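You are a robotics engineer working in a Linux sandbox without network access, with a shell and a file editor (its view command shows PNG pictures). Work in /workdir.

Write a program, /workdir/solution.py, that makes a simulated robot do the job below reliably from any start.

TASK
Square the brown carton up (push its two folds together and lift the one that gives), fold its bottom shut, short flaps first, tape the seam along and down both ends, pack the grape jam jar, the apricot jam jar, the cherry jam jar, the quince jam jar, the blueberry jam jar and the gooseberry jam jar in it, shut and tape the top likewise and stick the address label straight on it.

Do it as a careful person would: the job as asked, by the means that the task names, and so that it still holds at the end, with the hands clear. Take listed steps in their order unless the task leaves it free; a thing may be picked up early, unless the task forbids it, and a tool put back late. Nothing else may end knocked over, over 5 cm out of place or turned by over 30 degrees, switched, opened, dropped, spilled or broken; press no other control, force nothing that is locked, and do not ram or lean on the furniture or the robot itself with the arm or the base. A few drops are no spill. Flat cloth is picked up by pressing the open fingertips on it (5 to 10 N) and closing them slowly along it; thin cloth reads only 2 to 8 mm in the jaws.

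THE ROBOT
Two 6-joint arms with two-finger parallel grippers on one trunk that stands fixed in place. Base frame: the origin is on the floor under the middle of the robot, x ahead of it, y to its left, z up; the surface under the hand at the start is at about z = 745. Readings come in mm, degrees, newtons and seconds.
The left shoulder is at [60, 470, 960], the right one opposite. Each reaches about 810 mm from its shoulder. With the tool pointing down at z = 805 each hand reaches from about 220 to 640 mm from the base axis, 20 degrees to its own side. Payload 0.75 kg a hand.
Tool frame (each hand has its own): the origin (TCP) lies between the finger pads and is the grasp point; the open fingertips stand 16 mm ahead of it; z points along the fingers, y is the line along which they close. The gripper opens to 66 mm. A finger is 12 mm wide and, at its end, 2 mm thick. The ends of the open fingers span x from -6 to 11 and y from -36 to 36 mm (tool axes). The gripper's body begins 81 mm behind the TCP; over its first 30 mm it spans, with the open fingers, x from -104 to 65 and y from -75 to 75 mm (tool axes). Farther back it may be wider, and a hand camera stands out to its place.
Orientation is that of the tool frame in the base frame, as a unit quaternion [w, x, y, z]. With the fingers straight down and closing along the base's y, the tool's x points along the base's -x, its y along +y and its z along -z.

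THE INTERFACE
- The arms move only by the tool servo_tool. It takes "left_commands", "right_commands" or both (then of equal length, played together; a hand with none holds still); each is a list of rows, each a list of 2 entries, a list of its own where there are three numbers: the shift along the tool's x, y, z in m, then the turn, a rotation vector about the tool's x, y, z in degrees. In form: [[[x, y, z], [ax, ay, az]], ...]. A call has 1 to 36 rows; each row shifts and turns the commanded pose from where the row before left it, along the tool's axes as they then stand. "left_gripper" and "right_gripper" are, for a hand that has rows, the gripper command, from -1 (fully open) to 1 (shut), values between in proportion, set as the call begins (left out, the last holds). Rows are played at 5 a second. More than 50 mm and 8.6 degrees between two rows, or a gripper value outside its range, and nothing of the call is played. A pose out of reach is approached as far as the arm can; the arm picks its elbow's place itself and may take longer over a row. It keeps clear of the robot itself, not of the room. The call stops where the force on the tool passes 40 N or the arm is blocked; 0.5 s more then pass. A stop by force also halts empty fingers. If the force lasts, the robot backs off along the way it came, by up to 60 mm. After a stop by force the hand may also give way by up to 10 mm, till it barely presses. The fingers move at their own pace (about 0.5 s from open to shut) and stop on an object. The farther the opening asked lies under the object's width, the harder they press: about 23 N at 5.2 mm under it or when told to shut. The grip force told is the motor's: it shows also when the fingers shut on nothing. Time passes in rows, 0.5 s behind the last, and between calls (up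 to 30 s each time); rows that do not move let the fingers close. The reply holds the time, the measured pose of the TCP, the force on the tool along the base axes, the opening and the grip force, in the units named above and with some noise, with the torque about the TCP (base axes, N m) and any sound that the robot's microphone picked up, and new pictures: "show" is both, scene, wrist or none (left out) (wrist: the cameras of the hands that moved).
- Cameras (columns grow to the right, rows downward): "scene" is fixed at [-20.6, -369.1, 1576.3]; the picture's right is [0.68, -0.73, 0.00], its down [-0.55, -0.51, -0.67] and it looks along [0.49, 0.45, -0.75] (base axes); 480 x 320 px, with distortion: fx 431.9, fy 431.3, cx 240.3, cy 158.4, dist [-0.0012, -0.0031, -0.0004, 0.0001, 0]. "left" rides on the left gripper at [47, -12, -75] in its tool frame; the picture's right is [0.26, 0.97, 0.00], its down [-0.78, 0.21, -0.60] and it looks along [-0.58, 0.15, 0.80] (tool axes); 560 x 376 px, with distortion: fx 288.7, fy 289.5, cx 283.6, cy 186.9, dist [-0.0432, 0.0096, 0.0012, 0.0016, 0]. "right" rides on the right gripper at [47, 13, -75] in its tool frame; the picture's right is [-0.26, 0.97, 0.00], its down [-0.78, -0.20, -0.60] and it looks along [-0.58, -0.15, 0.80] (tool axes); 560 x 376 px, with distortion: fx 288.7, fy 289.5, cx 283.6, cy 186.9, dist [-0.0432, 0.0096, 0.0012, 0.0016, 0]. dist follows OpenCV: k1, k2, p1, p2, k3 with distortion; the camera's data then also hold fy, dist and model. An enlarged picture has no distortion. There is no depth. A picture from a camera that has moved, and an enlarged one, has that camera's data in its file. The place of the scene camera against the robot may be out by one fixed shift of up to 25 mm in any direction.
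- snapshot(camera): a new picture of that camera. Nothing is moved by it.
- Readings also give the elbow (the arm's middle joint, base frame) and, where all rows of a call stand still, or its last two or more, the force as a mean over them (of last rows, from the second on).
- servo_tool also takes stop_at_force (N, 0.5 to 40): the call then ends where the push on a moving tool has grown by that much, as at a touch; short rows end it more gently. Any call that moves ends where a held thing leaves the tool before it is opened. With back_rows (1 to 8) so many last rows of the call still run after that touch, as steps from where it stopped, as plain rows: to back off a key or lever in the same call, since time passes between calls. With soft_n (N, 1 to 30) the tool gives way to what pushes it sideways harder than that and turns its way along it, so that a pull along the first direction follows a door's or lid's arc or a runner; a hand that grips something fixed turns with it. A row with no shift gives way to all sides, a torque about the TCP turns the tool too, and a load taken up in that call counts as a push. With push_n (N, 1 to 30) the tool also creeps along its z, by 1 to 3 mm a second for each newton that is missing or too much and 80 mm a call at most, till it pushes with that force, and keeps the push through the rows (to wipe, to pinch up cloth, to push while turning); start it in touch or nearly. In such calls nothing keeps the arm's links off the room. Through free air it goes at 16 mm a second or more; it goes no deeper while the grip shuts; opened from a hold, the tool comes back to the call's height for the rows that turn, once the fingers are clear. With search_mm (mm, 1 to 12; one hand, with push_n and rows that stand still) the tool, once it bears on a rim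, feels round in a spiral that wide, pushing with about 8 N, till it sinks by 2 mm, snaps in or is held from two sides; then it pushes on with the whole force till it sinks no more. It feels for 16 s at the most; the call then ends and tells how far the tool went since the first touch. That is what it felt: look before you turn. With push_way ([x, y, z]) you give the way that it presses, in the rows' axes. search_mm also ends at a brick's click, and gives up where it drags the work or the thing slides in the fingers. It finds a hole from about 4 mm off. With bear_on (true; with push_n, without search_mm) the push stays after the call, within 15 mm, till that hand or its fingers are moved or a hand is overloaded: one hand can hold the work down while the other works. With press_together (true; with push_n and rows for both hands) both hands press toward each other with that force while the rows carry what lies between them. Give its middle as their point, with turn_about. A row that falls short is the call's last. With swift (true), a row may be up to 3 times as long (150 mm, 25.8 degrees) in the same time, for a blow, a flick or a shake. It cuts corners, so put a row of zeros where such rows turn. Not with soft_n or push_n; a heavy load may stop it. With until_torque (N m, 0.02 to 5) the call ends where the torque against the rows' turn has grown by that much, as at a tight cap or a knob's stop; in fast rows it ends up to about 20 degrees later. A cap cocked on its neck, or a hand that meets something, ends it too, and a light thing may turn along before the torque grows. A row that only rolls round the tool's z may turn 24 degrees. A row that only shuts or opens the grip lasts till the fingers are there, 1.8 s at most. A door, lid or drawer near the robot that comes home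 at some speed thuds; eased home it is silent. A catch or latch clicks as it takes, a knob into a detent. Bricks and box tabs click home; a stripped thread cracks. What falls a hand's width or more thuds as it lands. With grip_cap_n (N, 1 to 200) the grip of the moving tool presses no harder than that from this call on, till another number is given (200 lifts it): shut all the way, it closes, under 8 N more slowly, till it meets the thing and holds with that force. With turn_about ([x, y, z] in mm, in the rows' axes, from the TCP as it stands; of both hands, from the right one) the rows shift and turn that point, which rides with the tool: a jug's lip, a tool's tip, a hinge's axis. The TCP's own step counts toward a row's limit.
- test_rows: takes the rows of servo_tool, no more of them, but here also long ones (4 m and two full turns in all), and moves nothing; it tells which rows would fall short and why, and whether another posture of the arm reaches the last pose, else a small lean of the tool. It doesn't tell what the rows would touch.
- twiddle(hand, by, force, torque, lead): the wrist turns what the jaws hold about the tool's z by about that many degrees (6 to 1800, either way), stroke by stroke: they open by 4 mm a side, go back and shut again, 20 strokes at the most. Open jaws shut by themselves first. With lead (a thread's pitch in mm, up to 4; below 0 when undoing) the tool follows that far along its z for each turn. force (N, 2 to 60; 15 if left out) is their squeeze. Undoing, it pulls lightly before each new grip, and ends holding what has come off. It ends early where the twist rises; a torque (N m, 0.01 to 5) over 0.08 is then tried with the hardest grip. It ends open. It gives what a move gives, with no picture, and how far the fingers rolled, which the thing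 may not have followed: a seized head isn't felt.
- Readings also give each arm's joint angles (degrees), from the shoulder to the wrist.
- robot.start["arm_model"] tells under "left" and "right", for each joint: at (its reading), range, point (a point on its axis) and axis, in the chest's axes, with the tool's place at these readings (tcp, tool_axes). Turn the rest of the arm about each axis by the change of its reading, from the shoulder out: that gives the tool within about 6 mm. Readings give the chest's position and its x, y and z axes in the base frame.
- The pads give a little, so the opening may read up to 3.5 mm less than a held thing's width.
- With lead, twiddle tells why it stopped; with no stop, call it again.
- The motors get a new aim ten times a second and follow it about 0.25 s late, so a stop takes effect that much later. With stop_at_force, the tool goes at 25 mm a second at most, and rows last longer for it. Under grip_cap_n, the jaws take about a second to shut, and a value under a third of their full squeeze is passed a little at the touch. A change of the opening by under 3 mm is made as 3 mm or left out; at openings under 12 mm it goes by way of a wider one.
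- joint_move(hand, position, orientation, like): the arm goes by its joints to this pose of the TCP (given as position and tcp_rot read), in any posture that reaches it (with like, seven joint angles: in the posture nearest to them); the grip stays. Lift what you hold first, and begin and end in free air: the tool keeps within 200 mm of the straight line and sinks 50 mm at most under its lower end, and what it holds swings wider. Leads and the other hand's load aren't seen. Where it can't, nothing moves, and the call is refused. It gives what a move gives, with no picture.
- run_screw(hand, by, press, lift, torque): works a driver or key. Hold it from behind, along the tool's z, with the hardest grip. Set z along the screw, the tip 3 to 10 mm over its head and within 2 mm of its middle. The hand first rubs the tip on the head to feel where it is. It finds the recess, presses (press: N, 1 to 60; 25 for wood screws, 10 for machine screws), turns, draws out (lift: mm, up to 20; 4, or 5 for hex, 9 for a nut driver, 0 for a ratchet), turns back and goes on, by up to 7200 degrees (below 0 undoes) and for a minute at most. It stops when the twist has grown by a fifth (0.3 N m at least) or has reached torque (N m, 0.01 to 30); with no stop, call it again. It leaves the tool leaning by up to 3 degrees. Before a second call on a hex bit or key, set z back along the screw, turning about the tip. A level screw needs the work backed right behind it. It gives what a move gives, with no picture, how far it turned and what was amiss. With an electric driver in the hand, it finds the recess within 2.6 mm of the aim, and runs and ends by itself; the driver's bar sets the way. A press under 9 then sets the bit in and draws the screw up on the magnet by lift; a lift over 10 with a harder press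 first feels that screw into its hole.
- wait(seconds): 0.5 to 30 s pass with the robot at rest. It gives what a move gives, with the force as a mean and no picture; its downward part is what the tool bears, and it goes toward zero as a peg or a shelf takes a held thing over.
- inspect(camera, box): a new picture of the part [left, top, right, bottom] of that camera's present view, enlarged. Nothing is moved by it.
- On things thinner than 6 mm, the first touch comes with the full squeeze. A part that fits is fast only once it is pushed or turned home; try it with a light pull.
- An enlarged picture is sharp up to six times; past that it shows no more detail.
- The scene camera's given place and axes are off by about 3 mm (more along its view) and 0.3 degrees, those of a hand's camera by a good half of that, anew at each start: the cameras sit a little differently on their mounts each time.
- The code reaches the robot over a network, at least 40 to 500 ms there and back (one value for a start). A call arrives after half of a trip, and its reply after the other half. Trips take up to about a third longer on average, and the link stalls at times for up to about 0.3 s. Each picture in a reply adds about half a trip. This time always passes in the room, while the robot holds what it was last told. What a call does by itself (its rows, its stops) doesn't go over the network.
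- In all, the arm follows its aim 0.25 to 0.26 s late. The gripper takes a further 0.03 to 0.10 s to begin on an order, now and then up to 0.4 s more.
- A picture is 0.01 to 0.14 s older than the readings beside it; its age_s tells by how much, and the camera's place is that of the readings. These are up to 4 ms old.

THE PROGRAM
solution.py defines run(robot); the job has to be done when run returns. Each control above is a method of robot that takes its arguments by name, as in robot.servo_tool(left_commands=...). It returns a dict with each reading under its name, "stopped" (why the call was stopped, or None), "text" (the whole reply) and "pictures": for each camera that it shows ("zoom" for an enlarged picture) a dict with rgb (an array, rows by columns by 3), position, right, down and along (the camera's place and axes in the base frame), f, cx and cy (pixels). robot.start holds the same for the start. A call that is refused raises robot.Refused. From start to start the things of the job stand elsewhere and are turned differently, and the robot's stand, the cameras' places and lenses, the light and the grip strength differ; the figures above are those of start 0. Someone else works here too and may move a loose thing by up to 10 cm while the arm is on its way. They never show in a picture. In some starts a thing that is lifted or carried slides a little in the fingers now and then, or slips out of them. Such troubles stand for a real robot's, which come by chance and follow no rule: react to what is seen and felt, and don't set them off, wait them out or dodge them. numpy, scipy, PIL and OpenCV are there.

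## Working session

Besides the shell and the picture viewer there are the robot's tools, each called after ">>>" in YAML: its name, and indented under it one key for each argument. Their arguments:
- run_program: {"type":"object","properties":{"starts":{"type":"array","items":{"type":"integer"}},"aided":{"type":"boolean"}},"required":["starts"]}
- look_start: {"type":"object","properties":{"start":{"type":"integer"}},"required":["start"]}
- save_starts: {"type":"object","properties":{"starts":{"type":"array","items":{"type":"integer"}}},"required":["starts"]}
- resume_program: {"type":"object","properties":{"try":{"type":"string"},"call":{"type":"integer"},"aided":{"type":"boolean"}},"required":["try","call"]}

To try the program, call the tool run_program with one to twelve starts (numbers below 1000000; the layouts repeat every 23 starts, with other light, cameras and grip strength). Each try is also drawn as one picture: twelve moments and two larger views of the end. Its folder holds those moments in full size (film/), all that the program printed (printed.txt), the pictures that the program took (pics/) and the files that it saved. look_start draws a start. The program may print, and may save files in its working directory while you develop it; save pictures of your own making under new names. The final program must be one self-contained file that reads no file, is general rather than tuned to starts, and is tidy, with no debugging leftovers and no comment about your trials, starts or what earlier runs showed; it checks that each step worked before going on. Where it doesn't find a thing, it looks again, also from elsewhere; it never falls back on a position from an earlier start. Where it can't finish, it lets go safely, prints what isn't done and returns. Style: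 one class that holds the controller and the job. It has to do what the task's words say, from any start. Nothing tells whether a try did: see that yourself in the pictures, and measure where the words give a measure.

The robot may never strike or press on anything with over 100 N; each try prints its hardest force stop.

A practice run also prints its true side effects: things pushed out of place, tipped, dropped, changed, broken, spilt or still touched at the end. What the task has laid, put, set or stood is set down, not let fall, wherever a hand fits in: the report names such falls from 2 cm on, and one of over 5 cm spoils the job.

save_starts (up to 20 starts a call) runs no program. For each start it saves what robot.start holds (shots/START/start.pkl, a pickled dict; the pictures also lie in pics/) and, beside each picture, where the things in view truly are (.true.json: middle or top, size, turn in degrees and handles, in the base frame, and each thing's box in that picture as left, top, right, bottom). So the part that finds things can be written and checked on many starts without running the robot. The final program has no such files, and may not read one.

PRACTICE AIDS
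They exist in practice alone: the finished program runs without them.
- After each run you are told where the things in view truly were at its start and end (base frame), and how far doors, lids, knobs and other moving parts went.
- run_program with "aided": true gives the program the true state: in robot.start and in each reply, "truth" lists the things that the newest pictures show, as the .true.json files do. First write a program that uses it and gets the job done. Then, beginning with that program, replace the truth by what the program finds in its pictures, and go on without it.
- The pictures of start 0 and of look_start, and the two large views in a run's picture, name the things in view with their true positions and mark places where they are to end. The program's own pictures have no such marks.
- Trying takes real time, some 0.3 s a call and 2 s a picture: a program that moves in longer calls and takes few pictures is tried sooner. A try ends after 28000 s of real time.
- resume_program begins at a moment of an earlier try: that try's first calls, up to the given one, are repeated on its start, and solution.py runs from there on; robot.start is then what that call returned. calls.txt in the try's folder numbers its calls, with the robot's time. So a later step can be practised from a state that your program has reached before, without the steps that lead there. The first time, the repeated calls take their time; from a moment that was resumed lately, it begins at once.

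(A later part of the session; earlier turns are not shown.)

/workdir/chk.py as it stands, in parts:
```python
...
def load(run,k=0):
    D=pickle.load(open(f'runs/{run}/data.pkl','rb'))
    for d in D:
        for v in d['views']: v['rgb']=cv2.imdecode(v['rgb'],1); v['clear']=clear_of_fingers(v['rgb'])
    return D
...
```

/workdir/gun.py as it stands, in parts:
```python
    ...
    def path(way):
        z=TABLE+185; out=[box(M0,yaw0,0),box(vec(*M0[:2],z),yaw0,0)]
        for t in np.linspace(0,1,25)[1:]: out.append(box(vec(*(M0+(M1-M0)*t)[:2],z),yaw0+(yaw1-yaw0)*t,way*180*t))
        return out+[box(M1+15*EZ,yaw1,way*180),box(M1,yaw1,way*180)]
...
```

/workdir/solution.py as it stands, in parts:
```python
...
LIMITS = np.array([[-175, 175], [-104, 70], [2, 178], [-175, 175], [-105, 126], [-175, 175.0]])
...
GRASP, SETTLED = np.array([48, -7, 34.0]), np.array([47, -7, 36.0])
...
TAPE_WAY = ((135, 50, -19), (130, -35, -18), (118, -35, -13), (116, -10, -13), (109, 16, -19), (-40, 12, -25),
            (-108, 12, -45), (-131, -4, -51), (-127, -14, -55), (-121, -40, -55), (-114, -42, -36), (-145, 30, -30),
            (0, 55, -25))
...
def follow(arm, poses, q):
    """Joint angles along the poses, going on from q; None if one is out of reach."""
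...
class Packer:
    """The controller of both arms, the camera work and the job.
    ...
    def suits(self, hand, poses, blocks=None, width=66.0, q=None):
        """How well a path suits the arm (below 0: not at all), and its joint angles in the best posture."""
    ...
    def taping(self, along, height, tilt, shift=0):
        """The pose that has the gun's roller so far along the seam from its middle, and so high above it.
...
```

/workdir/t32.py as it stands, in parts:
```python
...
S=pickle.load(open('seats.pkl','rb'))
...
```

```bash
cd /workdir && sed -n '277,345p' runs/158_start312/log.txt | cut -c1-220; sed -n 1,117p dev2.py | cut -c1-220
```

```text
SWERVE (-13, -5) 0
.301 p tape_end:2190 |l [294 29 931] e[0.8 0.3 0 ] F[-1 1 15] w66 g0
.302 p run_tape:2095 |r [415 -31 1067] e[2.5 0.1 0.1] F[5 5 -3] w22 g32
.   roller [131.   6. -34.] vs model [-8.  2.  1.] box [-6. -2.  0.]
.304 p run_tape:2096 |r [421 -26 1066] e[1.6 -2.6 -2.4] F[0 -3 -7] w22 g32
.   roller [117.  -2. -37.] vs model [-9. -1.  0.] box [-6. -2.  0.]
.306 p bear:1147 |r [414 -20 1067] e[-5.6 3.6 -1.3] F[4 -1 -4] w22 g32 HEARD rip
.307 p bear:1152 |r [409 -17 1067] e[-4.4 3.7 -0.8] F[9 6 0] w22 g32
.308 p bear:1152 |r [406 -16 1066] e[-3.7 2.5 -1.9] F[3 -2 -6] w22 g32
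.309 p run_tape:2098 |r [403 -15 1091] e[-6.7 3.4 -1.8] F[0 -6 -9] w22 g32
.   roller [116.  19. -13.] vs model [12. 18. -1.] box [-6. -2.  0.]
.311 p run_tape:2107 |r [378 -13 1119] e[-2.8 2.6 0.9] F[4 6 0] w22 g32
.   roller [108.  26.  18.] vs model [ 8. 21.  2.] box [ 4. -2.  0.]
.313 p run_tape:2109 |r [366 -8 1114] e[-0.1 -1.3 -0.2] F[-4 -5 -8] w22 g32
.   roller [98. 21. 13.] vs model [ 9. 20.  1.] box [ 4. -2.  0.]
.315 p bear:1147 |r [366 -8 1114] e[0.5 -1.5 -0.5] F[2 2 4] w22 g32
.316 p run_tape:2116 |r [330 14 1112] e[0 -0.5 -2.6] F[-1 -1 1] w23 g32
.   roller [63. 19. 12.] vs model [16. 19.  3.] box [ 4. -2.  0.]
.318 p hold_aside:2145 |l [297 95 990] e[-0.4 -0.3 -0.6] F[0 -1 -2] w66 g0
.319 s hold_aside:2147 |l [347 103 1068] e[-3.7 0.4 2.6] F[-9 5 -4] w66 g0
.320 s hold_aside:2147 |l [335 73 988] e[2 0.3 7.7] F[1 -1 3] w66 g0
.321 p hold_aside:2148 |l [335 72 932] e[1.5 0.3 1.1] F[3 -1 -1] w66 g0
.322 p hold_aside:2149 |l [335 72 931] e[1.5 0.1 1.6] F[4 -2 16] w66 g0
.323 p run_tape:2118 |r [151 123 1083] e[0.3 -1.7 -8.6] F[0 -6 -1] w22 g32 HEARD snap
.   roller [-88.  14.  11.] vs model [11. 15.  8.] box [ 5. -2.  0.]
.325 p run_tape:2119 |r [117 141 1070] e[-11.1 2.2 -12.5] F[-2 4 -4] w22 g32
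.   roller [-117.   14.    5.] vs model [10. 17.  8.] box [ 5. -2.  0.]
.327 p run_tape:2120 |r [100 157 1048] e[0.5 0 -6.2] F[0 1 -7] w22 g31
.   roller [-122.   18.    2.] vs model [ 8. 16. 12.] box [ 5. -2.  0.]
.329 p run_tape:2121 |r [97 158 1034] e[-2.6 -0.2 -1.5] F[1 -3 -5] w22 g32
.   roller [-116.   18.   -6.] vs model [ 7. 16. 10.] box [ 5. -2.  0.]
.331 p bear:1147 |r [102 158 1034] e[1.7 -0.5 -1 ] F[-8 17 -4] w22 g32 HEARD rip
.332 p bear:1152 |r [102 157 1034] e[0.3 0.3 -0.9] F[-6 6 -5] w22 g32
.333 p bear:1147 |r [102 158 1034] e[0.6 0.5 -0.9] F[-9 19 -2] w22 g32
  give 0
.334 p run_tape:2127 |r [102 157 1026] e[1.1 -0.1 -0.7] F[-2 -4 -6] w22 g32
.   roller [-116.   10.  -19.] vs model [2. 8. 4.] box [ 3. -2.  0.]
.336 p bear:1147 |r [103 157 1027] e[1.4 -0.1 -0.5] F[-3 -4 -6] w22 g32
  give 0
.337 p run_tape:2127 |r [103 157 1015] e[1.4 -0.1 -3.3] F[-8 12 -4] w22 g32 HEARD rip
.   roller [-118.   10.  -32.] vs model [0. 8. 2.] box [ 3. -2.  0.]
.339 p bear:1147 |r [103 157 1015] e[1.5 -0.1 -3.2] F[-7 12 -3] w22 g33
  give 0
.340 p run_tape:2127 |r [103 156 1009] e[1.7 -1.3 0.2] F[-1 -11 -8] w22 g32
.   roller [-119.    9.  -39.] vs model [-1.  7.  2.] box [ 3. -2.  0.]
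.342 p run_tape:2129 |r [140 128 1044] e[-5.1 1.1 1 ] F[-6 5 -4] w22 g32 HEARD rip, snap
.   roller [-120.    9.  -41.] vs model [1. 7. 1.] box [ 3. -2.  0.]
.344 p run_tape:2133 |r [134 132 1047] e[-0.4 -0.9 -0.5] F[0 5 -5] w22 g32
.   roller [-127.    9.  -39.] vs model [ 2.  8. -0.] box [ 3. -2.  0.]
.346 p run_tape:2134 |r [137 129 1120] e[-0.8 0 -2.9] F[0 5 -5] w22 g32
.   roller [-142.    9.   26.] vs model [ 2.  7. -1.] box [ 3. -2.  0.]
heard ripsnapripriprip, snap
.348 p run_tape:2136 |l [333 73 989] e[0.3 1 -0.2] F[-3 2 -2] w66 g0
.349 p run_tape:2137 |r [407 -31 1153] e[2.4 -1.9 0.7] F[4 3 -3] w22 g32
.   roller [137.  10.  49.] vs model [ 4.  8. -1.] box [ 5. -1.  0.]
  seat [ 47.  -10.8  39.3] 0.39 true [ 47.  12. -10.] 39.8
.353 p glide:1162 |r [493 -575 950] e[0.7 -1.3 1.4] F[8 0 -8] w22 g32
.354 p glide:1162 |r [358 -558 849] e[1.3 -0.9 1.3] F[-3 1 2] w22 g32
  seat [47.3 -8.1 41.9] 0.45 true [52.  1. -9.] 42.2
.357 p put_gun:2070 |r [357 -559 793] e[0.9 -1.6 2 ] F[0 1 1] w22 g32
.358 p put_gun:2071 |r [359 -559 767] e[2.5 -2.2 1.3] F[0 1 3] w22 g32
.359 p put_gun:2075 |r [359 -560 767] e[2.6 -2.5 1.3] F[-2 -2 3] w22 g32
.360 p put_gun:2076 |r [359 -560 767] e[2.5 -2.8 1.1] F[-2 -1 3] w56 g0
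.361 p draw_off:2505 |r [320 -554 827] e[0.2 -0.3 -1.7] F[1 -2 -6] w56 g0
.362 s park:1296 |l [289 292 1132] e[1.3 -3.5 0.6] F[5 -3 4] w66 g0
.363 s park:1296 |r [317 -551 895] e[-2.6 2.8 -4.3] F[0 2 -4] w56 g0
.364 s park:1296 |r [416 -575 1048] e[-2.6 -1.6 -0.8] F[-7 0 -4] w56 g0
.365 s park:1296 |r [287 -298 1130] e[-0.3 -2.3 -1.3] F[-6 -3 -6] w56 g0
.366 p park:1298 |r [287 -298 1132] e[-1.1 -2.2 0 ] F[-4 -2 -6] w66 g0


from scipy.optimize import least_squares
import resource, pickle, traceback, copy, time, os, sys
np.set_printoptions(precision=1, suppress=True, linewidth=250)
WALLS = ('front', 'right', 'back', 'left')
def short(t): return t['name'].replace('brown carton ', '').replace(' jam jar', '')
def true_tube(T):
    """middle, axes (u, n, w) and skew from truth parts"""
    def res(x):
        K = rot(x[3:6]); u, n, w = K.T; s = u*cos(x[6]) + n*sin(x[6]); A = x[:3] - 100*u - 70*s
        P = [A, A+200*u, A+200*u+140*s, A+140*s, A]; o = []
        for k, name in enumerate(WALLS):
            d = unit(P[k+1]-P[k]); m = np.cross(w, d); c = (P[k]+P[k+1])/2 - 1.75*m
            t = T.get('brown carton' if k == 0 else name+' wall')
            if t: o += list(c - t['centre'])
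            if t and k: o += list(30*(w - t['axis'])) + [2*((180-x[6] if k == 2 else x[6]) - t['now'])]
            for e, sg in (('bottom', 1), ('top', -1)):
                t = T.get(f'{name} {e} flap')
                if t:
                    pv = c + sg*HINGE[k % 2]*w
                    o += list(pv - t['pivot']) + list(.5*(pv + 35.5*(sg*w*cos(t['now']) + m*sin(t['now'])) - t['centre'])) + list(30*(-sg*d - t['axis']))
        return np.array(o)
    if len(res(np.zeros(7))) < 15: return None
    for v in ([90,0,0], [0,0,0], [180,0,0], [-90,0,0], [0,0,120], [0,170,0], [60,60,60]):
        s = least_squares(res, np.r_[350, 0, 800, v, 60], max_nfev=60)
        if np.sqrt(np.mean(s.fun**2)) < 1.5: return s.x[:3], rot(s.x[3:6]), s.x[6]
def true_state(T, guess):
    fit = true_tube(T)
    if fit is None: return None
    M, K, th = fit; G = rot(EZ, guess[2]) @ rot(EX, guess[3]); out = []
    for S, order, flip in (((1,1,1), (0,1,2,3), 0), ((-1,-1,1), (2,3,0,1), 0), ((1,-1,-1), (2,1,0,3), 1), ((-1,1,-1), (0,3,2,1), 1)):
        A = K*S; yaw = yaw_of(A[:, 0]); roll = np.degrees(np.arctan2(A[2, 1], A[2, 2]))
        fl = [T.get(f'{WALLS[k]} {e} flap', {}).get('now', guess[5+4*i+j]) for i, e in enumerate(('top', 'bottom') if flip else ('bottom', 'top')) for j, k in enumerate(order)]
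        out.append((np.trace(G.T @ A), vec(*M[:2], guess[2]+wrap(yaw-guess[2]), roll, 180-th if flip else th, *fl), M[2], np.degrees(np.arcsin(A[2, 0]))))
    return max(out, key=lambda o: o[0])[1:]
def fmt(s): return ' '.join(f'{x:.0f}' for x in s[:2]) + ' y%.1f r%.0f k%.1f [' % tuple(s[2:5]) + ' '.join(f'{x:.0f}' for x in s[5:9]) + '|' + ' '.join(f'{x:.0f}' for x in s[9:]) + ']'
class Dev(Packer):
    SKIP = ('survey_turns', 'robot', 'last', 'f', 'LOG', 'ST', 'n', 'DATA', 'fresh', 't0', 'last_view', 'troubles', 'stage', 'surveyed', 'way_back')
    def __init__(s, robot):
        s.f = open('log.txt', 'w'); s.LOG = []; s.ST = {}; s.n = 0; s.T = {}; s.fresh = {}; s.DATA = []; s.stage = ''; s.quiet = 0; s.troubles = 0; s.t0 = time.time()
        s.dry = getattr(robot, 'dry', False) is True
        super().__init__(robot); s.absorb(robot.start)
        if 'RESUME' in globals() and not s.dry:
            s.n, S = pickle.load(open('/workdir/runs/'+RESUME[0]+'/st.pkl', 'rb'))[RESUME[1]]; s.__dict__.update(S)
            if 'AT' in globals():
                s.n = AT[0]; s.box = carton(*AT[1])
                for h in HANDS: s.resync(h)
                s.find_carton()
    def absorb(s, r):
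        if r.get('truth') is not None and r.get('pictures'):
            s.fresh = {short(t): t for t in r['truth']}
            for n, t in s.fresh.items():
                if n in s.T and (n in JARS or n in ('red tape gun', 'label feeder', 'jam jar board', 'jam parcel leaflet')) and not s.way_back and t['centre'][2] < 790 and s.T[n]['centre'][2] < 790 and np.linalg.norm(vec
            s.T.update(s.fresh)
    def mark(s, name):
        s.ST[name] = (s.n, copy.deepcopy({k: v for k, v in s.__dict__.items() if k not in s.SKIP and not callable(v)}))
        pickle.dump(s.ST, open('st.pkl', 'wb')); s.note('MARK', name, 'call', s.n, 't%.0f' % s.last['t'], 'cpu%.0f' % time.process_time(), 'mb%d' % (resource.getrusage(0).ru_maxrss/1024))
    def note(s, *a):
        if str(a[0]) != 'choose' or not s.quiet: print(*a, file=s.f, flush=True)
    def opening(s, *a):
        s.quiet += 1; r = super().opening(*a); s.quiet -= 1; return r
    def choose(s, *a, **k):
        s.quiet += 1; r = super().choose(*a, **k); s.quiet -= 1; return r
    def plan(s, hand, *a, **k):
        maker, value = s.choose(hand, *a, **k)
        if value < 8: s.note('  PLAN', hand, sys._getframe(1).f_code.co_name, round(value), [x for x in maker.args if np.isscalar(x)])
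        if value < -8: raise RuntimeError(f"the {hand} hand has no room")
        return maker
    def call(s, tool, **a):
        r = super().call(tool, **a); s.n += 1; s.absorb(r)
        if tool in ('servo_tool', 'joint_move') and not s.dry:
            hands = [h for h in HANDS if h+'_commands' in a or a.get('hand') == h]
            o = f"{s.n} {sys._getframe(1).f_code.co_name[0]}{s.where()}"
            for h in hands: o += f" |{h[0]} {s.measured(h)[0].round()} e{s.lag(h).round(1)} F{np.array(r[h+'_ft_force']).round()} w{r[h+'_gripper_width']:.0f} g{r[h+'_grasp_force']:.0f}"
            if r.get('stopped'): o += ' STOP ' + r['stopped'][:130]
            if 'out of reach' in r['text']: o += ' TEXT ' + r['text'][r['text'].find('out of reach')-20:][:260].replace('\n', ' ')
            if r.get('heard'): o += ' HEARD ' + str(r['heard'])
            s.note('.' + ' '.join(o.replace('. ', ' ').replace('.]', ']').replace('-0 ', '0 ').replace('-0]', '0]').split()).replace('[ ', '['))
        return r
    def where(s):
        f = sys._getframe(2)
        while f.f_code.co_name in ('play', 'move', 'swing', 'go', 'shift', 'grip', 'move_both', 'go_both', 'call', 'roll'): f = f.f_back
        return f' {f.f_code.co_name}:{f.f_lineno}'
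    def view(s, hand):
        if s.dry: return {'hand': hand}
        v = super().view(hand); v['truth'] = s.fresh; v['n'] = s.n; v['arms'] = {h: (s.arm[h], s.read_joints(h)+s.errors[h][:6], s.last[h+'_gripper_width']) for h in HANDS}
        s.last_view = v; return v
    def scene(s):
        s.call('snapshot', camera='scene'); return s.fresh
    def keep(s, kind, views, **k):
        s.DATA.append(dict(kind=kind, stage=s.stage, n=s.n, views=[{**{k: x for k, x in v.items() if k not in ('colour', 'likeness')}, 'rgb': cv2.imencode('.png', v['rgb'])[1], 'clear': None} for v in views], things=copy
    def truth_of(s, views):
        T = {}
        for v in views: T.update(v['truth'])
        return T
    def aided(s): return s.robot.start.get('truth') is not None or bool(s.T)
    def note_box(s, views, guesses, x, support):
        true = None; by = sys._getframe(1).f_code.co_name
        if s.aided(): true = true_state({**s.scene(), **s.truth_of(views)}, x); true = true and true[0]
        s.keep('carton', views, guesses=list(guesses), true=true, by=by, found=x)
        e = '' if true is None else ' err ' + ' '.join('%.0f' % v for v in (x-true)[:9])
        bad = true is not None and (abs(x-true)[:5].max() > 6 or abs(x-true)[5:9].max() > 12) or borne_out(support) < 0.55
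        s.note('  BOX' if by == 'find_carton' else '  CONF' if bad else '.conf', fmt(x), '%.2f/%d' % (borne_out(support), len(support)) + (e if bad or by == 'find_carton' else ''))
    def note_views(s, kind, views): s.keep(kind, views, box=s.box)
    def note_sight(s, name, x, support):
        t = s.T.get({'tape gun': 'red tape gun', 'label': 'address label'}.get(name, name)); e = ''
        if t and name not in ('board', 'leaflet'):
            true = vec(*t['handles'][0][:2], t['yaw']) if name == 'tape gun' else vec(*t['centre'][:2], t['yaw']+90 if name == 'label' else t['centre'][2]+28.5)
            e = 'err ' + ' '.join('%.0f' % v for v in x-true)
        by = sys._getframe(2).f_code.co_name; quiet = by in ('sight_all', '<listcomp>') or (borne_out(support) > .5 and (not e or abs(x-true).max() < 7))
        if by not in ('sight_all', '<listcomp>'): s.keep('sight', [s.last_view], name=name, found=x, true=t, by=by)
        s.note('.see' if quiet else '  SEE', by, name, ' '.join('%.0f' % v for v in x), '%.2f/%d' % (borne_out(support), len(support)), e)
    def note_jar(s, name, views, x, support):
        t = s.fresh.get(name) if s.aided() else None
        s.keep('jar', views[-1:], name=name, found=x, true=t, k=len(views), places=dict(s.places))
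        s.note('  JAR', name, len(views), jar_middle(x).round(), 'yaw %.0f tilt %.0f' % (x[2], x[4]), '%.2f' % support, *(('err', (jar_middle(x)-t['centre']).round(), 'true tilt', t['tilt'], t['yaw']) if t else ()))
```

```bash
cd /workdir && cat > /tmp/heard.py <<'EOF'
import glob,re,collections,sys
rows=[]
for d in sorted(glob.glob('runs/*_start*'), key=lambda s:(int(s.split('/')[1].split('_')[0]),s)):
    n=int(d.split('/')[1].split('_')[0])
    if n<int(sys.argv[1]): continue
    try: L=open(d+'/log.txt').read().split('\n')
    except: continue
    for i,l in enumerate(L):
        if l.startswith('heard '):
            h=l[6:].replace(', ','').replace('rip','r').replace('snap','S')
            t=next((x for x in L[i:i+60] if x.startswith('  tape ')),'')
            sw=next((x for x in L[i::-1] if x.startswith('SWERVE')),'')
            j=max(k for k in range(i) if L[k].startswith('SWERVE'))
            seg=L[j:i]
            # far wall bear calls
            b=[]
            for x in seg:
                if ' bear:' in x: b.append('R' if 'rip' in x else '.')
                elif b and 'run_tape' in x: break
            nr=sum('NO RIP' in x for x in seg)
            rows.append((d[5:],h,re.sub(r'np.float64|[()]','',t)[7:30],sw[7:],''.join(b),nr))
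for r in rows: print(*r)
EOF
python3 /tmp/heard.py 140 | awk '{print}' | cut -c1-110 | tail -130; head -c 1500 runs/154_start312/calls.txt; grep -n -i "snap\b\|rip" runs/154_start312/calls.txt | head
```

```text
140_start278 rrrrrrrrrrrrrS 1.0 [1.0, 1.0] (-13, -2) 4 R.. 0
140_start278 rrrrrrrrrrrS 1.0 [1.0, 1.0] (-13, 0) 5 .R. 0
140_start279 rrrrrrrrrrS 1.0 [1.0, 1.0] (-13, -4) 3 R.. 0
140_start279 rrrrrrrrrrrS 1.0 [1.0, 1.0] (-13, 0) 5 .R. 0
140_start280 rrSrrrS 0.043478260869565216 [1 (-13, -3) 0 R... 0
140_start280 rrrrrrrrrrrS 1.0 [1.0, 1.0] (-13, -2) 2 R.. 0
140_start280 rrrrrrrrrrrS 1.0 [1.0, 1.0] (-13, 0) 6 .R. 0
140_start281 rrrrrrrrrrS 1.0 [1.0, 1.0] (-13, -1) 3 R... 0
140_start281 rrrrrrrrrrrS 1.0 [1.0, 1.0] (-13, -3) 3 R.. 0
140_start282 rrrrrrrrS 1.0 [1.0, 1.0] (-13, -5) 3 R.. 0
140_start282 rrrrrrrrrrrrS 1.0 [1.0, 1.0] (-13, 0) 3 .R. 0
140_start284 rrrrrrrrrrrrrS 1.0 [1.0, 1.0] (-13, -4) 0 R.. 0
140_start284 rrrrrrrrrrrS 1.0 [1.0, 1.0] (-13, -1) 5 R... 0
140_start285 rS 0.21739130434782608 [0. (-13, -6) 3 R... 0
140_start285 rrrrrrrrrrS 1.0 [1.0, 1.0] (-15, -5) 0 R... 0
140_start285 rrrrrrrrrrrrS 1.0 [1.0, 1.0] (-13, 0) 3 .R.. 0
140_start287 rrrrrrrrrrrS 1.0 [1.0, 1.0] (-13, -2) 0 R.. 0
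140_start287 rrrrrrrrrrS 1.0 [1.0, 1.0] (-13, 0) 5 R... 0
140_start291 rrrrrrrrrrrS 1.0 [1.0, 1.0] (-13, -6) 3 .R. 0
140_start291 rrrrrrrrrrrrS 1.0 [1.0, 1.0] (-13, -1) 5 ..R 0
140_start292 rrrrrrrrrrS 1.0 [1.0, 1.0] (-13, -4) 3 R.. 0
140_start292 rrrrrrrrrrrS 1.0 [1.0, 1.0] (-13, 0) 2 R... 0
140_start294 rrrrrrrrrS 1.0 [1.0, 1.0] (-13, -4) 0 R... 0
140_start294 rrrrrrrrrrrS 1.0 [1.0, 1.0] (-13, 0) 6 .R. 0
140_start297 rrrrrrrrrrS 1.0 [1.0, 1.0] (-13, -1) 0 R.. 0
140_start297 rrrrrrrrrrrS 1.0 [1.0, 1.0] (-13, 0) 13 R... 0
158_start312 rSrrrS 0.043478260869565216 [1 (-13, -5) 0 R.. 0
158_start312 rrSrrrrS 0.043478260869565216 [1 (-15, -5) 4 R... 0
158_start312 rrrrrrrrrrrS 1.0 [1.0, 1.0] (-15, 0) 6 R... 0
158_start321 rrSrrrS 0.043478260869565216 [1 (-13, -4) 3 R... 0
158_start321 rrrrrrrrrrS 1.0 [1.0, 1.0] (-13, -3) 0 R.. 0
1 2.0 s joint_move
2 4.3 s joint_move
3 6.0 s joint_move
4 6.2 s snapshot
5 8.4 s joint_move
6 8.6 s snapshot
7 10.8 s joint_move
8 11.0 s snapshot
9 12.8 s joint_move
10 13.0 s snapshot
11 15.2 s joint_move
12 15.4 s snapshot
13 18.0 s joint_move
14 18.2 s snapshot
15 21.0 s joint_move
16 22.1 s joint_move
17 22.3 s snapshot
18 24.9 s joint_move
19 27.4 s joint_move
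20 27.6 s snapshot
21 30.0 s joint_move
22 32.2 s joint_move
23 32.4 s snapshot
24 34.6 s joint_move
25 36.3 s joint_move
26 36.5 s snapshot
27 38.7 s joint_move
28 38.9 s snapshot
29 41.1 s joint_move
30 41.3 s snapshot
31 43.1 s joint_move
32 43.3 s snapshot
33 45.5 s joint_move
34 45.7 s snapshot
35 48.3 s joint_move
36 48.5 s snapshot
37 51.4 s joint_move
38 52.4 s joint_move
39 52.6 s snapshot
40 55.2 s joint_move
41 57.7 s joint_move
42 57.9 s snapshot
43 60.3 s joint_move
44 62.6 s joint_move
45 62.8 s snapshot
46 65.0 s joint_move
47 92.6 s snapshot
48 92.9 s snapshot
49 98.5 s joint_move
50 101.7 s joint_move
51 101.9 s snapshot
52 102.1 s snapshot
53 105.0 s servo_tool
54 107.5 s servo_tool
55 112.2 s servo_tool
56 114.3 s servo_tool
57 116.7 s servo_tool
58 119.9 s joint_move
59 123.2 s joint_move
60 123.4 s snapshot
61 123.7 s snapshot
62 127.3 s joint_move
63 130.4 s joint_move
64 130.6 s snapshot
65 130.8 s snapshot
66 132.8 s servo_tool
67 135.7 s servo_tool
68 139.5 s servo_tool
69 142.8 s servo_tool
70 144.3 s servo_tool
71 144.5 s snapshot
72 148.2 s servo_tool
73 150.3 s servo_tool
74 153.3 s s
```

```bash
cd /workdir && cat > /tmp/lat.py <<'EOF'
import glob,re,sys
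import numpy as np
for d in sorted(glob.glob('runs/*_start*'), key=lambda s:(int(s.split('/')[1].split('_')[0]),s)):
    n=int(d.split('/')[1].split('_')[0])
    if n<int(sys.argv[1]): continue
    try: L=open(d+'/log.txt').read().split('\n')
    except: continue
    stage=''
    for i,l in enumerate(L):
        if l.startswith('== '): stage=l[3:5]
        if l.startswith('heard '):
            h=l[6:].replace(', ','').replace('rip','r').replace('snap','S')
            js=[k for k in range(i) if L[k].startswith('SWERVE')]
            if not js: continue
            j=js[-1]
            R=[[float(x) for x in re.findall(r'-?\d+\.',x)] for x in L[j:i] if x.startswith('.   roller')]
            if len(R)<8: continue
            R=np.array(R)
            s0=[x for x in L[j-3:j] if 'seat' in x]; s1=[x for x in L[i:i+8] if 'seat' in x]
            f=lambda s: s[0].split(']')[0].split()[-1]+'/'+s[0].split()[-1] if s else ''
            print(d[5:].replace('_start',':'),stage,L[j][7:].split(')')[0][1:].replace(' ',''),'lat',' '.join('%d'%x for x in R[[1,2,3,4,5,6,-5],1]),'| vs',' '.join('%d'%x for x in R[[1,2,5],4]),'| al',' '.join('%d'%x for x in R[[1,2],3]),'wall %d'%(R[3,6]-R[2,6]),f(s0),f(s1),h)
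EOF
python3 /tmp/lat.py 100 | tail -70
```

```text
119:19 2  12 lat 4 5 4 5 0 0 3 | vs 1 5 2 | al 3 9 wall 0 35.8/36.5 36.3/36.4 rrrrrrrrrrrS
119:19 10 6 lat -1 -3 3 0 0 -4 -3 | vs 0 -1 1 | al 0 5 wall 0 36.8/36.8 36.3/36.4 rrrrrrrrrS
119:4 2  9 lat 1 0 2 2 -1 -6 -6 | vs 5 5 4 | al -1 6 wall 0 35.9/36.1 34.3/36.5 rrrrrrrrS
119:4 10 6 lat -1 0 2 0 -2 -5 -7 | vs 4 6 3 | al -1 7 wall 0 36.8/37.6 35.8/37.0 rrrrrrrrrS
119:7 2  33 lat 0 7 9 9 9 4 8 | vs -1 6 10 | al 2 11 wall 0 35.6/35.9 40.6/38.1 rrrrrrrrrrS
119:7 10 3 lat -4 -4 0 -1 -2 0 -3 | vs -3 -2 -1 | al -1 4 wall 0 35./34.7 33.9/35.9 rrrrrrrrrrS
120:52 2  1 lat -1 -2 2 0 -3 -6 -7 | vs 1 2 2 | al -2 3 wall 0 37.7/38.1 37.9/37.8 rrrrrrrrrrrS
120:52 10 8 lat -4 -3 0 -3 -5 -7 -10 | vs -1 1 0 | al -4 3 wall 0 36.9/36.8 36.7/36.6 rrrrrrrrrrrS
120:56 2  1 lat 3 4 6 8 1 1 2 | vs -2 -1 -1 | al -2 10 wall 0 36.3/36.4 37.1/36.3 rrrrrrrrrrS
120:56 10 7 lat -4 -2 2 3 -2 -3 -2 | vs -6 -4 -3 | al -3 10 wall 0 36.4/35.9 36.2/35.7 rrrrrrrrrrS
120:57 2  13 lat 0 0 3 4 -2 -2 0 | vs -3 0 -2 | al -3 9 wall 0 35.5/35.8 35.9/34.6 rrrrrrrrrrS
120:57 2  7 lat -4 -2 3 3 -3 -4 0 | vs -3 -1 0 | al 0 11 wall 0 36.1/35.8 37.4/35.8 rrrrrrrrrrS
120:58 2  4 lat 3 3 5 6 1 0 0 | vs 3 3 1 | al -2 7 wall 0 36.5/36.9 35.6/36.5 rrrrrrrrS
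120:58 10 4 lat -4 -3 4 1 -3 -3 -6 | vs -2 1 1 | al 0 10 wall 0 36./35.9 35.6/36.0 rrrrrrrrrS
120:60 2  1 lat -1 1 3 3 1 -1 4 | vs -6 -1 2 | al 2 12 wall 0 36.6/35.7 37.5/36.2 rrrrrrrrrrS
120:60 10 7 lat -1 1 1 5 -1 0 0 | vs -6 -1 -2 | al 2 9 wall 0 36.5/35.9 36.4/35.5 rrrrrrrrrrS
120:62 2  8 lat 2 5 4 3 -1 1 -1 | vs 1 7 2 | al -6 3 wall 0 36.8/36.6 37.7/37.0 rrrrrrrrrrrS
120:62 10 6 lat 4 1 2 1 0 -1 0 | vs 5 6 5 | al -4 3 wall 0 36.7/37.0 36.7/36.1 rrrrrrrrrrS
122:70 2  4 lat -2 2 2 3 -1 1 2 | vs -4 -1 -2 | al 3 13 wall 0 36.3/36.2 37./35.6 rrrrrrrrrrrS
122:70 10 13 lat -2 2 -2 -1 -5 -10 -1 | vs -4 -5 -5 | al 2 15 wall 0 38.9/38.4 36.9/38.6 rrrrrrrrS
122:70 10 3 lat -2 -2 2 4 -2 -7 -1 | vs -4 -3 -2 | al 4 19 wall 0 35.4/35.5 32.8/35.0 rrrrrrrrS
122:70 10 14 lat -3 -2 0 1 -3 -10 -1 | vs -4 -3 -3 | al 2 16 wall 0 39.4/39.2 37.3/39.1 rrrrrrrS
122:71 2  1 lat -1 1 3 4 0 0 -1 | vs -4 1 0 | al -2 8 wall 0 36.1/35.7 36.3/35.8 rrrrrrrrrrS
122:71 10 14 lat -3 -2 -3 -2 -4 -5 -4 | vs -5 -1 -4 | al -2 5 wall 0 39.6/39.1 37.8/39.0 rrrrrrrS
122:71 10 5 lat -2 -1 2 2 -4 -4 -4 | vs -3 -1 -2 | al -3 5 wall 0 36.2/36.5 35.8/36.1 rrrrrrrrS
122:77 2  10 lat 1 6 9 10 3 0 3 | vs 2 8 5 | al -2 12 wall 0 36.3/36.1 36.5/36.1 rrrrrrrrrrS
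122:77 2  22 lat 0 12 18 18 12 3 4 | vs -1 13 13 | al -3 15 wall 0 36.4/36.3 37.7/35.9 rSrrrrrrS
122:77 10 3 lat 0 1 4 5 -2 -1 0 | vs 1 5 1 | al -1 13 wall 0 36.2/36.0 34.1/35.3 rrrrrrrrS
122:77 10 2 lat 3 1 8 9 0 -1 0 | vs 2 5 3 | al 0 14 wall 0 36.1/36.3 34.3/35.9 rrrrrrrS
122:77 10 1 lat 2 -2 5 6 0 1 1 | vs 1 2 4 | al -2 18 wall 0 35.6/35.4 35.6/35.0 rrrrrrrrrrS
122:80 2  7 lat -1 -2 -2 0 -4 -2 -1 | vs -7 -7 -5 | al -2 17 wall 0 36.1/35.5 35.8/35.2 rrrrrrrrrS
122:80 10 4 lat -4 -2 3 4 -4 -8 -4 | vs -8 -5 -5 | al 0 20 wall 0 36.2/35.8 30.1/35.7 rrrrrrS
122:80 10 1 lat -4 -5 5 5 5 2 -1 | vs -7 -6 2 | al -1 19 wall 0 35.3/35.2 34.9/34.3 rrrrrrS
122:80 10 4 lat -5 -4 2 2 -2 -2 0 | vs -8 -5 -5 | al -1 14 wall 0 36.2/35.9 31.3/35.7 rrrrrrrrS
122:82 2  10 lat -3 0 -2 0 0 -1 -3 | vs -7 -3 -5 | al -7 0 wall 0 37./36.4 36.8/36.7 rrrrrrrrrrS
122:82 10 32 lat 1 3 4 5 3 2 1 | vs -5 0 -1 | al -7 1 wall 0 33.9/34.0 34.3/35.6 rrrrrrrrrrrS
122:84 2  8 lat -1 1 2 1 -1 -1 -1 | vs -1 0 0 | al 2 5 wall 0 37.1/36.7 36.1/36.7 rrrrrrrrrrS
122:84 10 12 lat -3 -2 4 4 1 0 0 | vs 0 1 5 | al 3 15 wall 0 34.5/33.9 35.4/34.2 rrrrrrrrrS
122:86 2  3 lat 4 3 6 3 2 -2 -3 | vs -2 0 1 | al -4 -1 wall 0 37./36.6 38.1/37.2 rrrrrrrrrrS
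122:86 10 4 lat 2 4 5 6 -1 -4 -3 | vs 0 2 0 | al -5 1 wall 0 35.7/35.9 36./35.5 rrrrrrrrrrS
122:87 2  5 lat -6 -5 -4 -4 -2 -1 -3 | vs -8 -8 -6 | al 1 5 wall 0 37.1/35.5 35.9/36.0 rrrrrrrrrrS
122:87 10 5 lat -3 -4 -3 -2 -3 1 -3 | vs -5 -6 -5 | al 0 4 wall 0 36.6/35.6 36./35.8 rrrrrrrrrrS
122:89 2  0 lat 3 2 6 5 0 -1 2 | vs -4 -2 -2 | al -5 9 wall 0 35.5/35.3 35.9/34.7 rrrrrrrrrrS
122:89 10 10 lat 1 0 3 3 -3 1 -2 | vs -6 -3 -5 | al -5 9 wall 0 36.6/36.5 34.9/36.6 rrrrrrrS
122:89 10 9 lat -1 -1 4 1 -2 -2 -1 | vs -6 -4 -3 | al -3 7 wall 0 36.4/35.8 34.5/36.2 rrrrrrrS
122:89 10 11 lat -1 1 -1 1 -3 -2 -1 | vs -6 -3 -5 | al -3 5 wall 0 36.9/37.3 35./36.8 rrrrrrrrrS
122:90 2  7 lat 2 2 5 2 1 3 3 | vs -2 2 0 | al -4 4 wall 0 35.4/36.2 36.6/35.8 rrrrrrrrrrrS
122:90 10 0 lat -5 0 2 3 -2 -3 0 | vs -5 -1 -3 | al -3 5 wall 0 35.6/35.5 32.8/34.6 rrrrrrrS
122:90 10 0 lat 1 2 3 2 1 -1 0 | vs -2 -1 -1 | al -4 4 wall 0 35.6/35.6 33.1/35.6 rrrrrrrS
122:90 10 0 lat 0 1 0 3 0 0 -1 | vs -3 -1 -3 | al -2 5 wall 0 35.6/35.7 33.4/35.3 rrrrrrrS
122:91 2  8 lat -2 4 6 7 -1 -1 2 | vs -3 2 -2 | al 1 14 wall 0 37.2/36.6 37./36.1 rrrrrrrrrS
122:91 10 7 lat 1 1 7 6 0 1 3 | vs -2 -1 0 | al 1 11 wall 0 36.4/36.1 36.2/35.6 rrrrrrrrrrS
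123:80 10 2 lat 0 -5 -4 8 9 2 -5 | vs -4 -6 4 | al 0 28 wall 0 35.3/35.8 36.3/34.4 rrrrrrSrrrS
123:80 10 5 lat -5 -6 -4 -1 1 -3 -9 | vs -6 -8 -3 | al -1 29 wall 0 36.5/36.4 34.9/34.2 rrrrrrrrrrS
123:80 10 5 lat -1 -4 -2 -1 -1 -2 -13 | vs -5 -7 -3 | al -2 39 wall 0 36.3/36.4 34.6/33.7 rrrrrrrrrS
124:80 10 1 lat -6 -2 5 5 0 -9 -7 | vs -6 -5 1 | al 0 19 wall 12 37.4/37.0 36.5/36.5 rrrrrrrrrrS
158:312 2  -13,-5 lat -2 19 26 21 19 14 10 | vs -1 18 19 | al -9 12 wall 10 36./35.9 39.3/39.8 rSrrrS
158:312 2  -15,-5 lat -3 10 16 14 14 13 8 | vs -3 9 13 | al -7 11 wall 12 37./36.9 41.2/41.4 rrSrrrrS
158:312 2  -15,0 lat -2 4 5 7 1 -2 -4 | vs -2 4 1 | al -6 6 wall 9 37.4/37.7 38./36.4 rrrrrrrrrrrS
158:321 2  -13,-4 lat 1 10 17 16 14 12 11 | vs -1 11 14 | al 0 14 wall 12 36.5/36.1 41.5/39.6 rrSrrrS
158:321 2  -13,-3 lat -3 8 10 6 8 5 4 | vs -1 10 11 | al 0 10 wall 7 37.4/36.9 42.5/40.2 rrrrrrrrrrS
```

```bash
cd /workdir && sed -n '10,19p;266,332p' p5_job.py; grep -n "def comfort" -A14 p1_geo.py; grep -n "def margin" -A8 p1_geo.py; grep -n "def best" -A14 p*.py; grep -nE "^(WORK|TAPE_WAY|ROLLER)" -A2 p*.py; for r in 140_start278 140_start279 140_start280 140_start285 140_start282 158_start312 158_start321; do echo $r; grep -E "BOX|SWERVE" runs/$r/log.txt | grep -B1 SWERVE | grep -v "^--" | uniq | cut -c1-60 | head -12; done
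```

```text
    def at_work(self, state):
        """The carton upright where both hands have room to work on it, and the right arm can run the gun along it."""
        def placed(place):
            return changed(state, place, WORK_YAW + place[1] / 10, 0)

        def points(place):
            return np.r_[outline(placed(place)), skin([block((-135, -32, 0), (140, 32, 60), *carton_pose(placed(place)))])]

        return placed(self.site(points, 335, 10, 14)[1])

    def shove(self, place, yaw):
        """Slide the upright carton between both hands to this place and yaw, or part of the way.

        The loose tube is caged by two corners; once an end is shut, the carton is clasped by its end walls.
        """
        self.upright()
        start, way = self.box, np.r_[place - self.box[:2], wrap(yaw - self.box[2]), np.zeros(10)]
        maker, turns, options, force = caging, (0, -90, 90), (55, 45, 65), 0
        if is_shut(start) or is_shut(start, lower=True):
            maker, turns, options, force = clasping, (0, -20, 20, -40, 40), (1, -1), 7

        def keys(share):
            states = [start + part * way for part in np.linspace(0, share, 5)]
            return [(start, 35, 40), (start, 8), *zip(states), (states[-1], 5), (states[-1], 35, 40)]

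        def planned(share, turn):
            return {hand: self.choose(hand, partial(maker, hand, turn), zip(options), keys(share)) for hand in HANDS}

        option, value = best(product((1, 0.5, 0.25), turns), lambda o: min(found[1] for found in planned(*o).values()), 3)
        self.note("SHOVE", way[:3], maker.__name__, option, round(value))
        if value < -8:
            raise RuntimeError("the hands have no room round the carton")
        hands, path = {hand: found[0] for hand, found in planned(*option).items()}, keys(option[0])
        self.go_both(hands, path)
        self.confirm()
        for leg, step, push in ((path[1:2], 12, 0), (path[2:3], 2, force), (path[3:-2], 5, force),
                                (path[-2:-1], 1, 0), (path[-1:], 12, 0)):
            self.move_both(hands, *leg, step=step, grip=66, pushes=inward(leg[-1][0][2], push))
            self.note_state()
        self.find_carton(path[-1][0], start)

    def centre(self, loaded=False, slack=1.7):
        """Bring the upright carton to where both hands and the tape gun have room."""
        for _ in range(3):
            goal, light = self.at_work(self.box), not loaded and max(self.box[5], self.box[7]) < 15
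            off = max(np.linalg.norm(self.box[:2] - goal[:2]) / 11, abs(wrap(2 * (self.box[2] - goal[2]))) / 4)
            if off < slack:
                return
            (self.turn_to if light else self.shove)(goal[:2], goal[2])

    def set_up(self):
        """From whatever state the flat carton has got to, make it a square tube that stands on its flaps."""
        if self.box[4] < 25:
            self.open_up()
        if self.box[3] > 45:
            upright = self.standing(self.box[4])
            way, value = self.standing_up(self.box, upright)
            if value < -3:
                way, value = self.standing_up(self.box, upright, any_way=True)
            self.note("STAND", way[0], way[2][:3], round(value))
            if value < -10:
                raise RuntimeError("no hand reaches the lying tube's flap")
            self.carry(*way)
        if self.box[3] > 45:
            raise RuntimeError("the carton doesn't stand")
        self.square_up()
        self.centre(slack=1)

    # ------------------------------------------------------------------ flaps

    def upright(self):
        """The upright carton's middle, and the ways along it (away from the robot) and across it."""
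        if abs(wrap(self.box[2] - WORK_YAW)) > 90:
            self.box = np.r_[self.box[:2], wrap(self.box[2] + 180), self.box[3:5],
                             np.roll(self.box[5:].reshape(2, 4), 2, 1).ravel()]
        return carton_pose(self.box)[0], *ground(self.box)[1:]

257:def comfort(angles):
258-    """How far a run of joint angles keeps from the limits, a straight wrist and a straight elbow."""
259-    if angles is None:
260-        return -999.0
261-    return 2 * min(margin(angles) - 6, (angles[:, 4] * np.sign(angles[0, 4])).min() - 10, angles[:, 2].min() - 28)
262-
263-
264-def sag(arm, q, load, push):
265-    """Degrees by which each joint gives way to gravity and to the tool's push.
266-
267-    The load is a mass and its place in the tool; the push is a force in the base frame and its place in the tool.
268-    """
269-    elbow, wrist, R, axes = chain(arm, q)
270-    shoulder, weight = arm[1], -9.81 * EZ
271-    forces = [((shoulder + elbow) / 2, 0.55 * weight), ((elbow + wrist) / 2, 0.78 * weight),
252:def margin(q):
253-    """Degrees left to the nearest joint limit."""
254-    return -999.0 if q is None else min((q - LIMITS[:, 0]).min(), (LIMITS[:, 1] - q).min())
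255-
256-
257-def comfort(angles):
258-    """How far a run of joint angles keeps from the limits, a straight wrist and a straight elbow."""
259-    if angles is None:
260-        return -999.0
p1_geo.py:177:def best(options, score, enough=10.0):
p1_geo.py-178-    """The first option that scores enough, else the best one, with its score."""
p1_geo.py-179-    top = None, -9999.0
p1_geo.py-180-    for option in options:
p1_geo.py-181-        value = score(option)
p1_geo.py-182-        if value >= enough:
p1_geo.py-183-            return option, value
p1_geo.py-184-        if value > top[1] + 0.3:
p1_geo.py-185-            top = option, value
p1_geo.py-186-    return top
p1_geo.py-187-
p1_geo.py-188-
p1_geo.py-189-# ---------------------------------------------------------------------- the arms
p1_geo.py-190-
p1_geo.py-191-def arm_at(hand, tilt=(0, 0)):
p1_geo.py:31:WORK_YAW = -36.5
p1_geo.py-32-CARTON_SPREAD = np.array([15, 15, 8, 0, 10, 12, 12, 12, 12, 2, 2, 2, 2])
p1_geo.py-33-FLAT_SPREAD = CARTON_SPREAD * (np.arange(13) < 3)
--
p1_geo.py:47:TAPE_WAY = ((135, 50, -19), (130, -35, -18), (118, -35, -13), (116, -10, -13), (109, 16, -19), (-40, 12, -25),
p1_geo.py-48-            (-108, 12, -45), (-131, -4, -51), (-127, -14, -55), (-121, -40, -55), (-114, -42, -36), (-145, 30, -30),
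p1_geo.py-49-            (0, 55, -25))
140_start278
  BOX 327 6 y-35.1 r0 k92.7 [90 90 90 90|1 4 1 -0] 0.78/181
SWERVE (-13, -2) 4
  BOX 340 12 y-36.0 r0 k89.6 [90 90 90 90|91 90 90 87] 0.86/
SWERVE (-13, 0) 5
140_start279
  BOX 326 7 y-32.5 r0 k93.3 [90 90 90 90|1 4 1 -1] 0.82/185
SWERVE (-13, -4) 3
  BOX 346 8 y-36.8 r0 k89.5 [90 90 90 90|90 88 90 87] 0.83/1
SWERVE (-13, 0) 5
140_start280
  BOX 315 6 y-32.1 r0 k93.3 [90 90 90 90|2 3 2 -0] 0.82/176
SWERVE (-13, -3) 0
  BOX 332 11 y-35.0 r0 k92.0 [90 90 90 90|2 3 2 -0] 0.85/185
SWERVE (-13, -2) 2
  BOX 340 13 y-36.5 r0 k90.4 [90 90 90 90|90 89 90 90] 0.87/
SWERVE (-13, 0) 6
140_start285
  BOX 322 11 y-30.3 r0 k93.5 [90 90 90 90|3 5 1 -0] 0.73/183
SWERVE (-13, -6) 3
  BOX 353 -4 y-31.5 r0 k90.3 [90 90 90 90|1 2 2 1] 0.78/194
SWERVE (-15, -5) 0
SWERVE (-15, -6) 4
SWERVE (-15, -5) 0
  BOX 338 12 y-35.8 r0 k90.6 [90 90 90 90|90 90 90 90] 0.80/
SWERVE (-13, 0) 4
SWERVE (-13, 0) 3
140_start282
  BOX 326 12 y-32.0 r0 k92.4 [90 90 90 90|2 4 2 1] 0.79/177
SWERVE (-13, -5) 4
SWERVE (-13, -5) 3
  BOX 337 17 y-35.7 r0 k90.2 [90 90 90 90|90 89 90 90] 0.88/
SWERVE (-13, 0) 4
SWERVE (-13, 0) 3
158_start312
  BOX 315 12 y-30.0 r0 k92.6 [90 90 90 90|0 4 2 -1] 0.76/182
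SWERVE (-13, -5) 0
  BOX 359 -8 y-33.4 r0 k90.7 [90 90 90 90|1 5 1 -1] 0.77/194
SWERVE (-15, -5) 4
  BOX 338 7 y-36.5 r0 k91.1 [90 90 90 90|1 5 1 -1] 0.80/203 
SWERVE (-15, 0) 6
158_start321
  BOX 324 8 y-32.6 r0 k92.3 [90 90 90 90|1 -0 1 -1] 0.79/192
SWERVE (-13, -4) 3
  BOX 324 10 y-32.7 r0 k93.0 [90 90 90 90|1 -0 1 -1] 0.82/19
SWERVE (-13, -3) 0
```

```bash
cd /workdir && cat dry.py | head -40; cat > /tmp/sw.py <<'EOF'
import sys,pickle; sys.path.insert(0,'/workdir')
import numpy as np
import solution as S
from solution import *
import os
os.chdir('/tmp')
class R:
    start=pickle.load(open('/workdir/shots/0/start.pkl','rb'))
    dry=True
b=S.Packer(R)
for run in ('158_start312','158_start321'):
    n,st=pickle.load(open('/workdir/runs/%s/st.pkl'%run,'rb'))['shut1']
    b.__dict__.update(st); b.seat=SETTLED
    for box in ((315,12,-30),(324,8,-32.6),(338,10,-35.5),(338,10,-39),(338,10,-42)):
        b.box=b.box.copy(); b.box[:3]=box
        for b.steepest,b.swerve in ((-13,0),(-15,0),(-17,0),(-13,-5)):
            poses=[b.taping(*k) for k in TAPE_WAY]
            v,ang=b.suits('right',poses,[])
            qs=follow(b.arm['right'],poses,ang[0]) if ang is not None else None
            if qs is None: print(box,b.steepest,b.swerve,v); continue
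            m=np.minimum(qs-LIMITS[:,0],LIMITS[:,1]-qs)
            print(box,b.steepest,b.swerve,round(v),'marg',[(int(x.min()),int(x.argmin())) for x in m if x.min()<12],[i for i,x in enumerate(m) if x.min()<12],'wrist',abs(qs[:,4]).round().astype(int).tolist(),'elb',int(qs[:,2].min()))
    break
print(LIMITS)
EOF
python3 /tmp/sw.py
```

```text
"""kinematic dry run of the dev build on layouts"""
import pickle,os,sys,time,numpy as np
os.environ['OMP_NUM_THREADS']='1'
sys.path.insert(0,'/workdir')
from solution import *
import solution as S
class Fake:
    dry=True
    class Refused(Exception): pass
    def __init__(s,k): s.start=pickle.load(open(f'/workdir/shots/0/start.pkl','rb')); s.r=dict(s.start); s.b=None
    def reply(s,**a):
        b=s.b; st=[f.name for f in traceback.extract_stack()]
        for h in HANDS:
            p,R=fk(AS_READ[h],b.q[h]); x,y,z,w=Rotation.from_matrix(R).as_quat()
            s.r.update({h+'_position':p,h+'_tcp_rot':[w,x,y,z],h+'_joint angles':np.insert(b.q[h],2,0)})
            if h+'_gripper' in a: s.r[h+'_gripper_width']=max(33*(1-a[h+'_gripper']),3 if 'pinch' in st else 48 if 'grip_jar' in st else 20 if 'take_gun' in st else 3)
        return dict(s.r,stopped=None,text='',pictures={},heard='ripsnap')
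    def __getattr__(s,k): return s.reply
class Dry(Dev):
    def find_things(s):
        T=s.L; r=s.rng; off=r.normal(0,3,2); N=lambda c: vec(*c[:2])+off
        for n in JARS: s.put(n,vec(*N(T[n]['centre']),LID_LEVEL))
        g=T['red tape gun']; s.put('tape gun',vec(*N(g['handles'][0]),g['yaw']))
        g=T['address label']; s.put('label',vec(*N(g['centre']),g['yaw']+90))
        g=T['jam jar board']; s.put('board',vec(*N(g['centre']),g['yaw']+90))
        s.put('leaflet',s.leaf); s.things.pop('unseen')
        s.box=true_state(T,carton(400,0,T['brown carton']['yaw'],90,2))[0]; s.box[:2]+=off; s.box[5:]=0; s.note('FLAT',s.box[:5])
        for h in HANDS: s.park(h)
    def find(s,hand,name,yaw,aside=(0,0,0),least=0,**o): s.look(hand,vec(*s.places[name][:2],TABLE+60)+aside,yaw,**o)
    def find_jar(s,n): return vec(*s.places[n][:2],0,LID_LEVEL-5,0)
    def find_carton(s,*g,hands=HANDS,thorough=0):
        if g:
            by=sys._getframe(1).f_code.co_name; sd={'open_up':(10,8,5),'carry':(6,6,3),'slide':(4,2,1)}.get(by,(2,2,1))
            s.box=g[0].copy(); s.box[:3]+=s.rng.normal(0,1,3)*sd
        for h in hands: s.park(h)
        s.note('  BOX',fmt(s.box))
    def confirm(s,*h,**k): return s.box
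    def confirm_thing(s,h,n): return s.places[n]
    def see_gun(s): pass
    def taped(s):
(315, 12, -30) -13 0 -19 marg [(3, 3), (6, 3), (-3, 3), (-3, 3), (11, 3)] [0, 1, 2, 3, 4] wrist [36, 22, 30, 34, 31, 46, 67, 72, 73, 71, 57, 64, 47] elb 55
(315, 12, -30) -15 0 -11 marg [(3, 3), (6, 3), (1, 3), (0, 3), (11, 3)] [0, 1, 2, 3, 4] wrist [36, 22, 27, 31, 31, 46, 67, 72, 73, 71, 57, 64, 47] elb 55
(315, 12, -30) -17 0 -5 marg [(3, 3), (6, 3), (6, 3), (5, 3), (11, 3)] [0, 1, 2, 3, 4] wrist [36, 22, 24, 28, 31, 46, 67, 72, 73, 71, 57, 64, 47] elb 55
(315, 12, -30) -13 -5 0 marg [(7, 3), (6, 3)] [2, 3] wrist [38, 25, 31, 35, 34, 51, 73, 78, 79, 77, 63, 70, 52] elb 42
(324, 8, -32.6) -13 0 -13 marg [(6, 3), (11, 3), (0, 3), (0, 3)] [0, 1, 2, 3] wrist [37, 23, 30, 34, 31, 47, 69, 74, 75, 73, 59, 66, 49] elb 50
(324, 8, -32.6) -15 0 -4 marg [(6, 3), (11, 3), (4, 3), (3, 3)] [0, 1, 2, 3] wrist [37, 23, 27, 31, 31, 47, 69, 74, 75, 73, 59, 66, 49] elb 50
(324, 8, -32.6) -17 0 1 marg [(6, 3), (11, 3), (11, 3), (9, 3)] [0, 1, 2, 3] wrist [37, 23, 24, 29, 31, 47, 69, 74, 75, 73, 59, 66, 49] elb 50
(324, 8, -32.6) -13 -5 6 marg [(10, 3), (8, 3)] [2, 3] wrist [39, 26, 31, 35, 35, 53, 75, 81, 82, 79, 65, 72, 54] elb 34
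(338, 10, -35.5) -13 0 -7 marg [(9, 3), (3, 3), (2, 3)] [0, 2, 3] wrist [38, 24, 30, 35, 33, 49, 71, 77, 77, 75, 61, 69, 51] elb 39
(338, 10, -35.5) -15 0 3 marg [(9, 3), (8, 3), (7, 3)] [0, 2, 3] wrist [38, 24, 28, 32, 33, 49, 71, 77, 77, 75, 61, 69, 51] elb 39
(338, 10, -35.5) -17 0 7 marg [(9, 3)] [0] wrist [38, 24, 26, 30, 33, 49, 71, 77, 77, 75, 61, 69, 51] elb 39
(338, 10, -35.5) -13 -5 -999.0
(338, 10, -39) -13 0 -999.0
(338, 10, -39) -15 0 -999.0
(338, 10, -39) -17 0 -999.0
(338, 10, -39) -13 -5 -999.0
(338, 10, -42) -13 0 -999.0
(338, 10, -42) -15 0 -999.0
(338, 10, -42) -17 0 -999.0
(338, 10, -42) -13 -5 -999.0
[[-175.  175.]
 [-104.   70.]
 [   2.  178.]
 [-175.  175.]
 [-105.  126.]
 [-175.  175.]]
```

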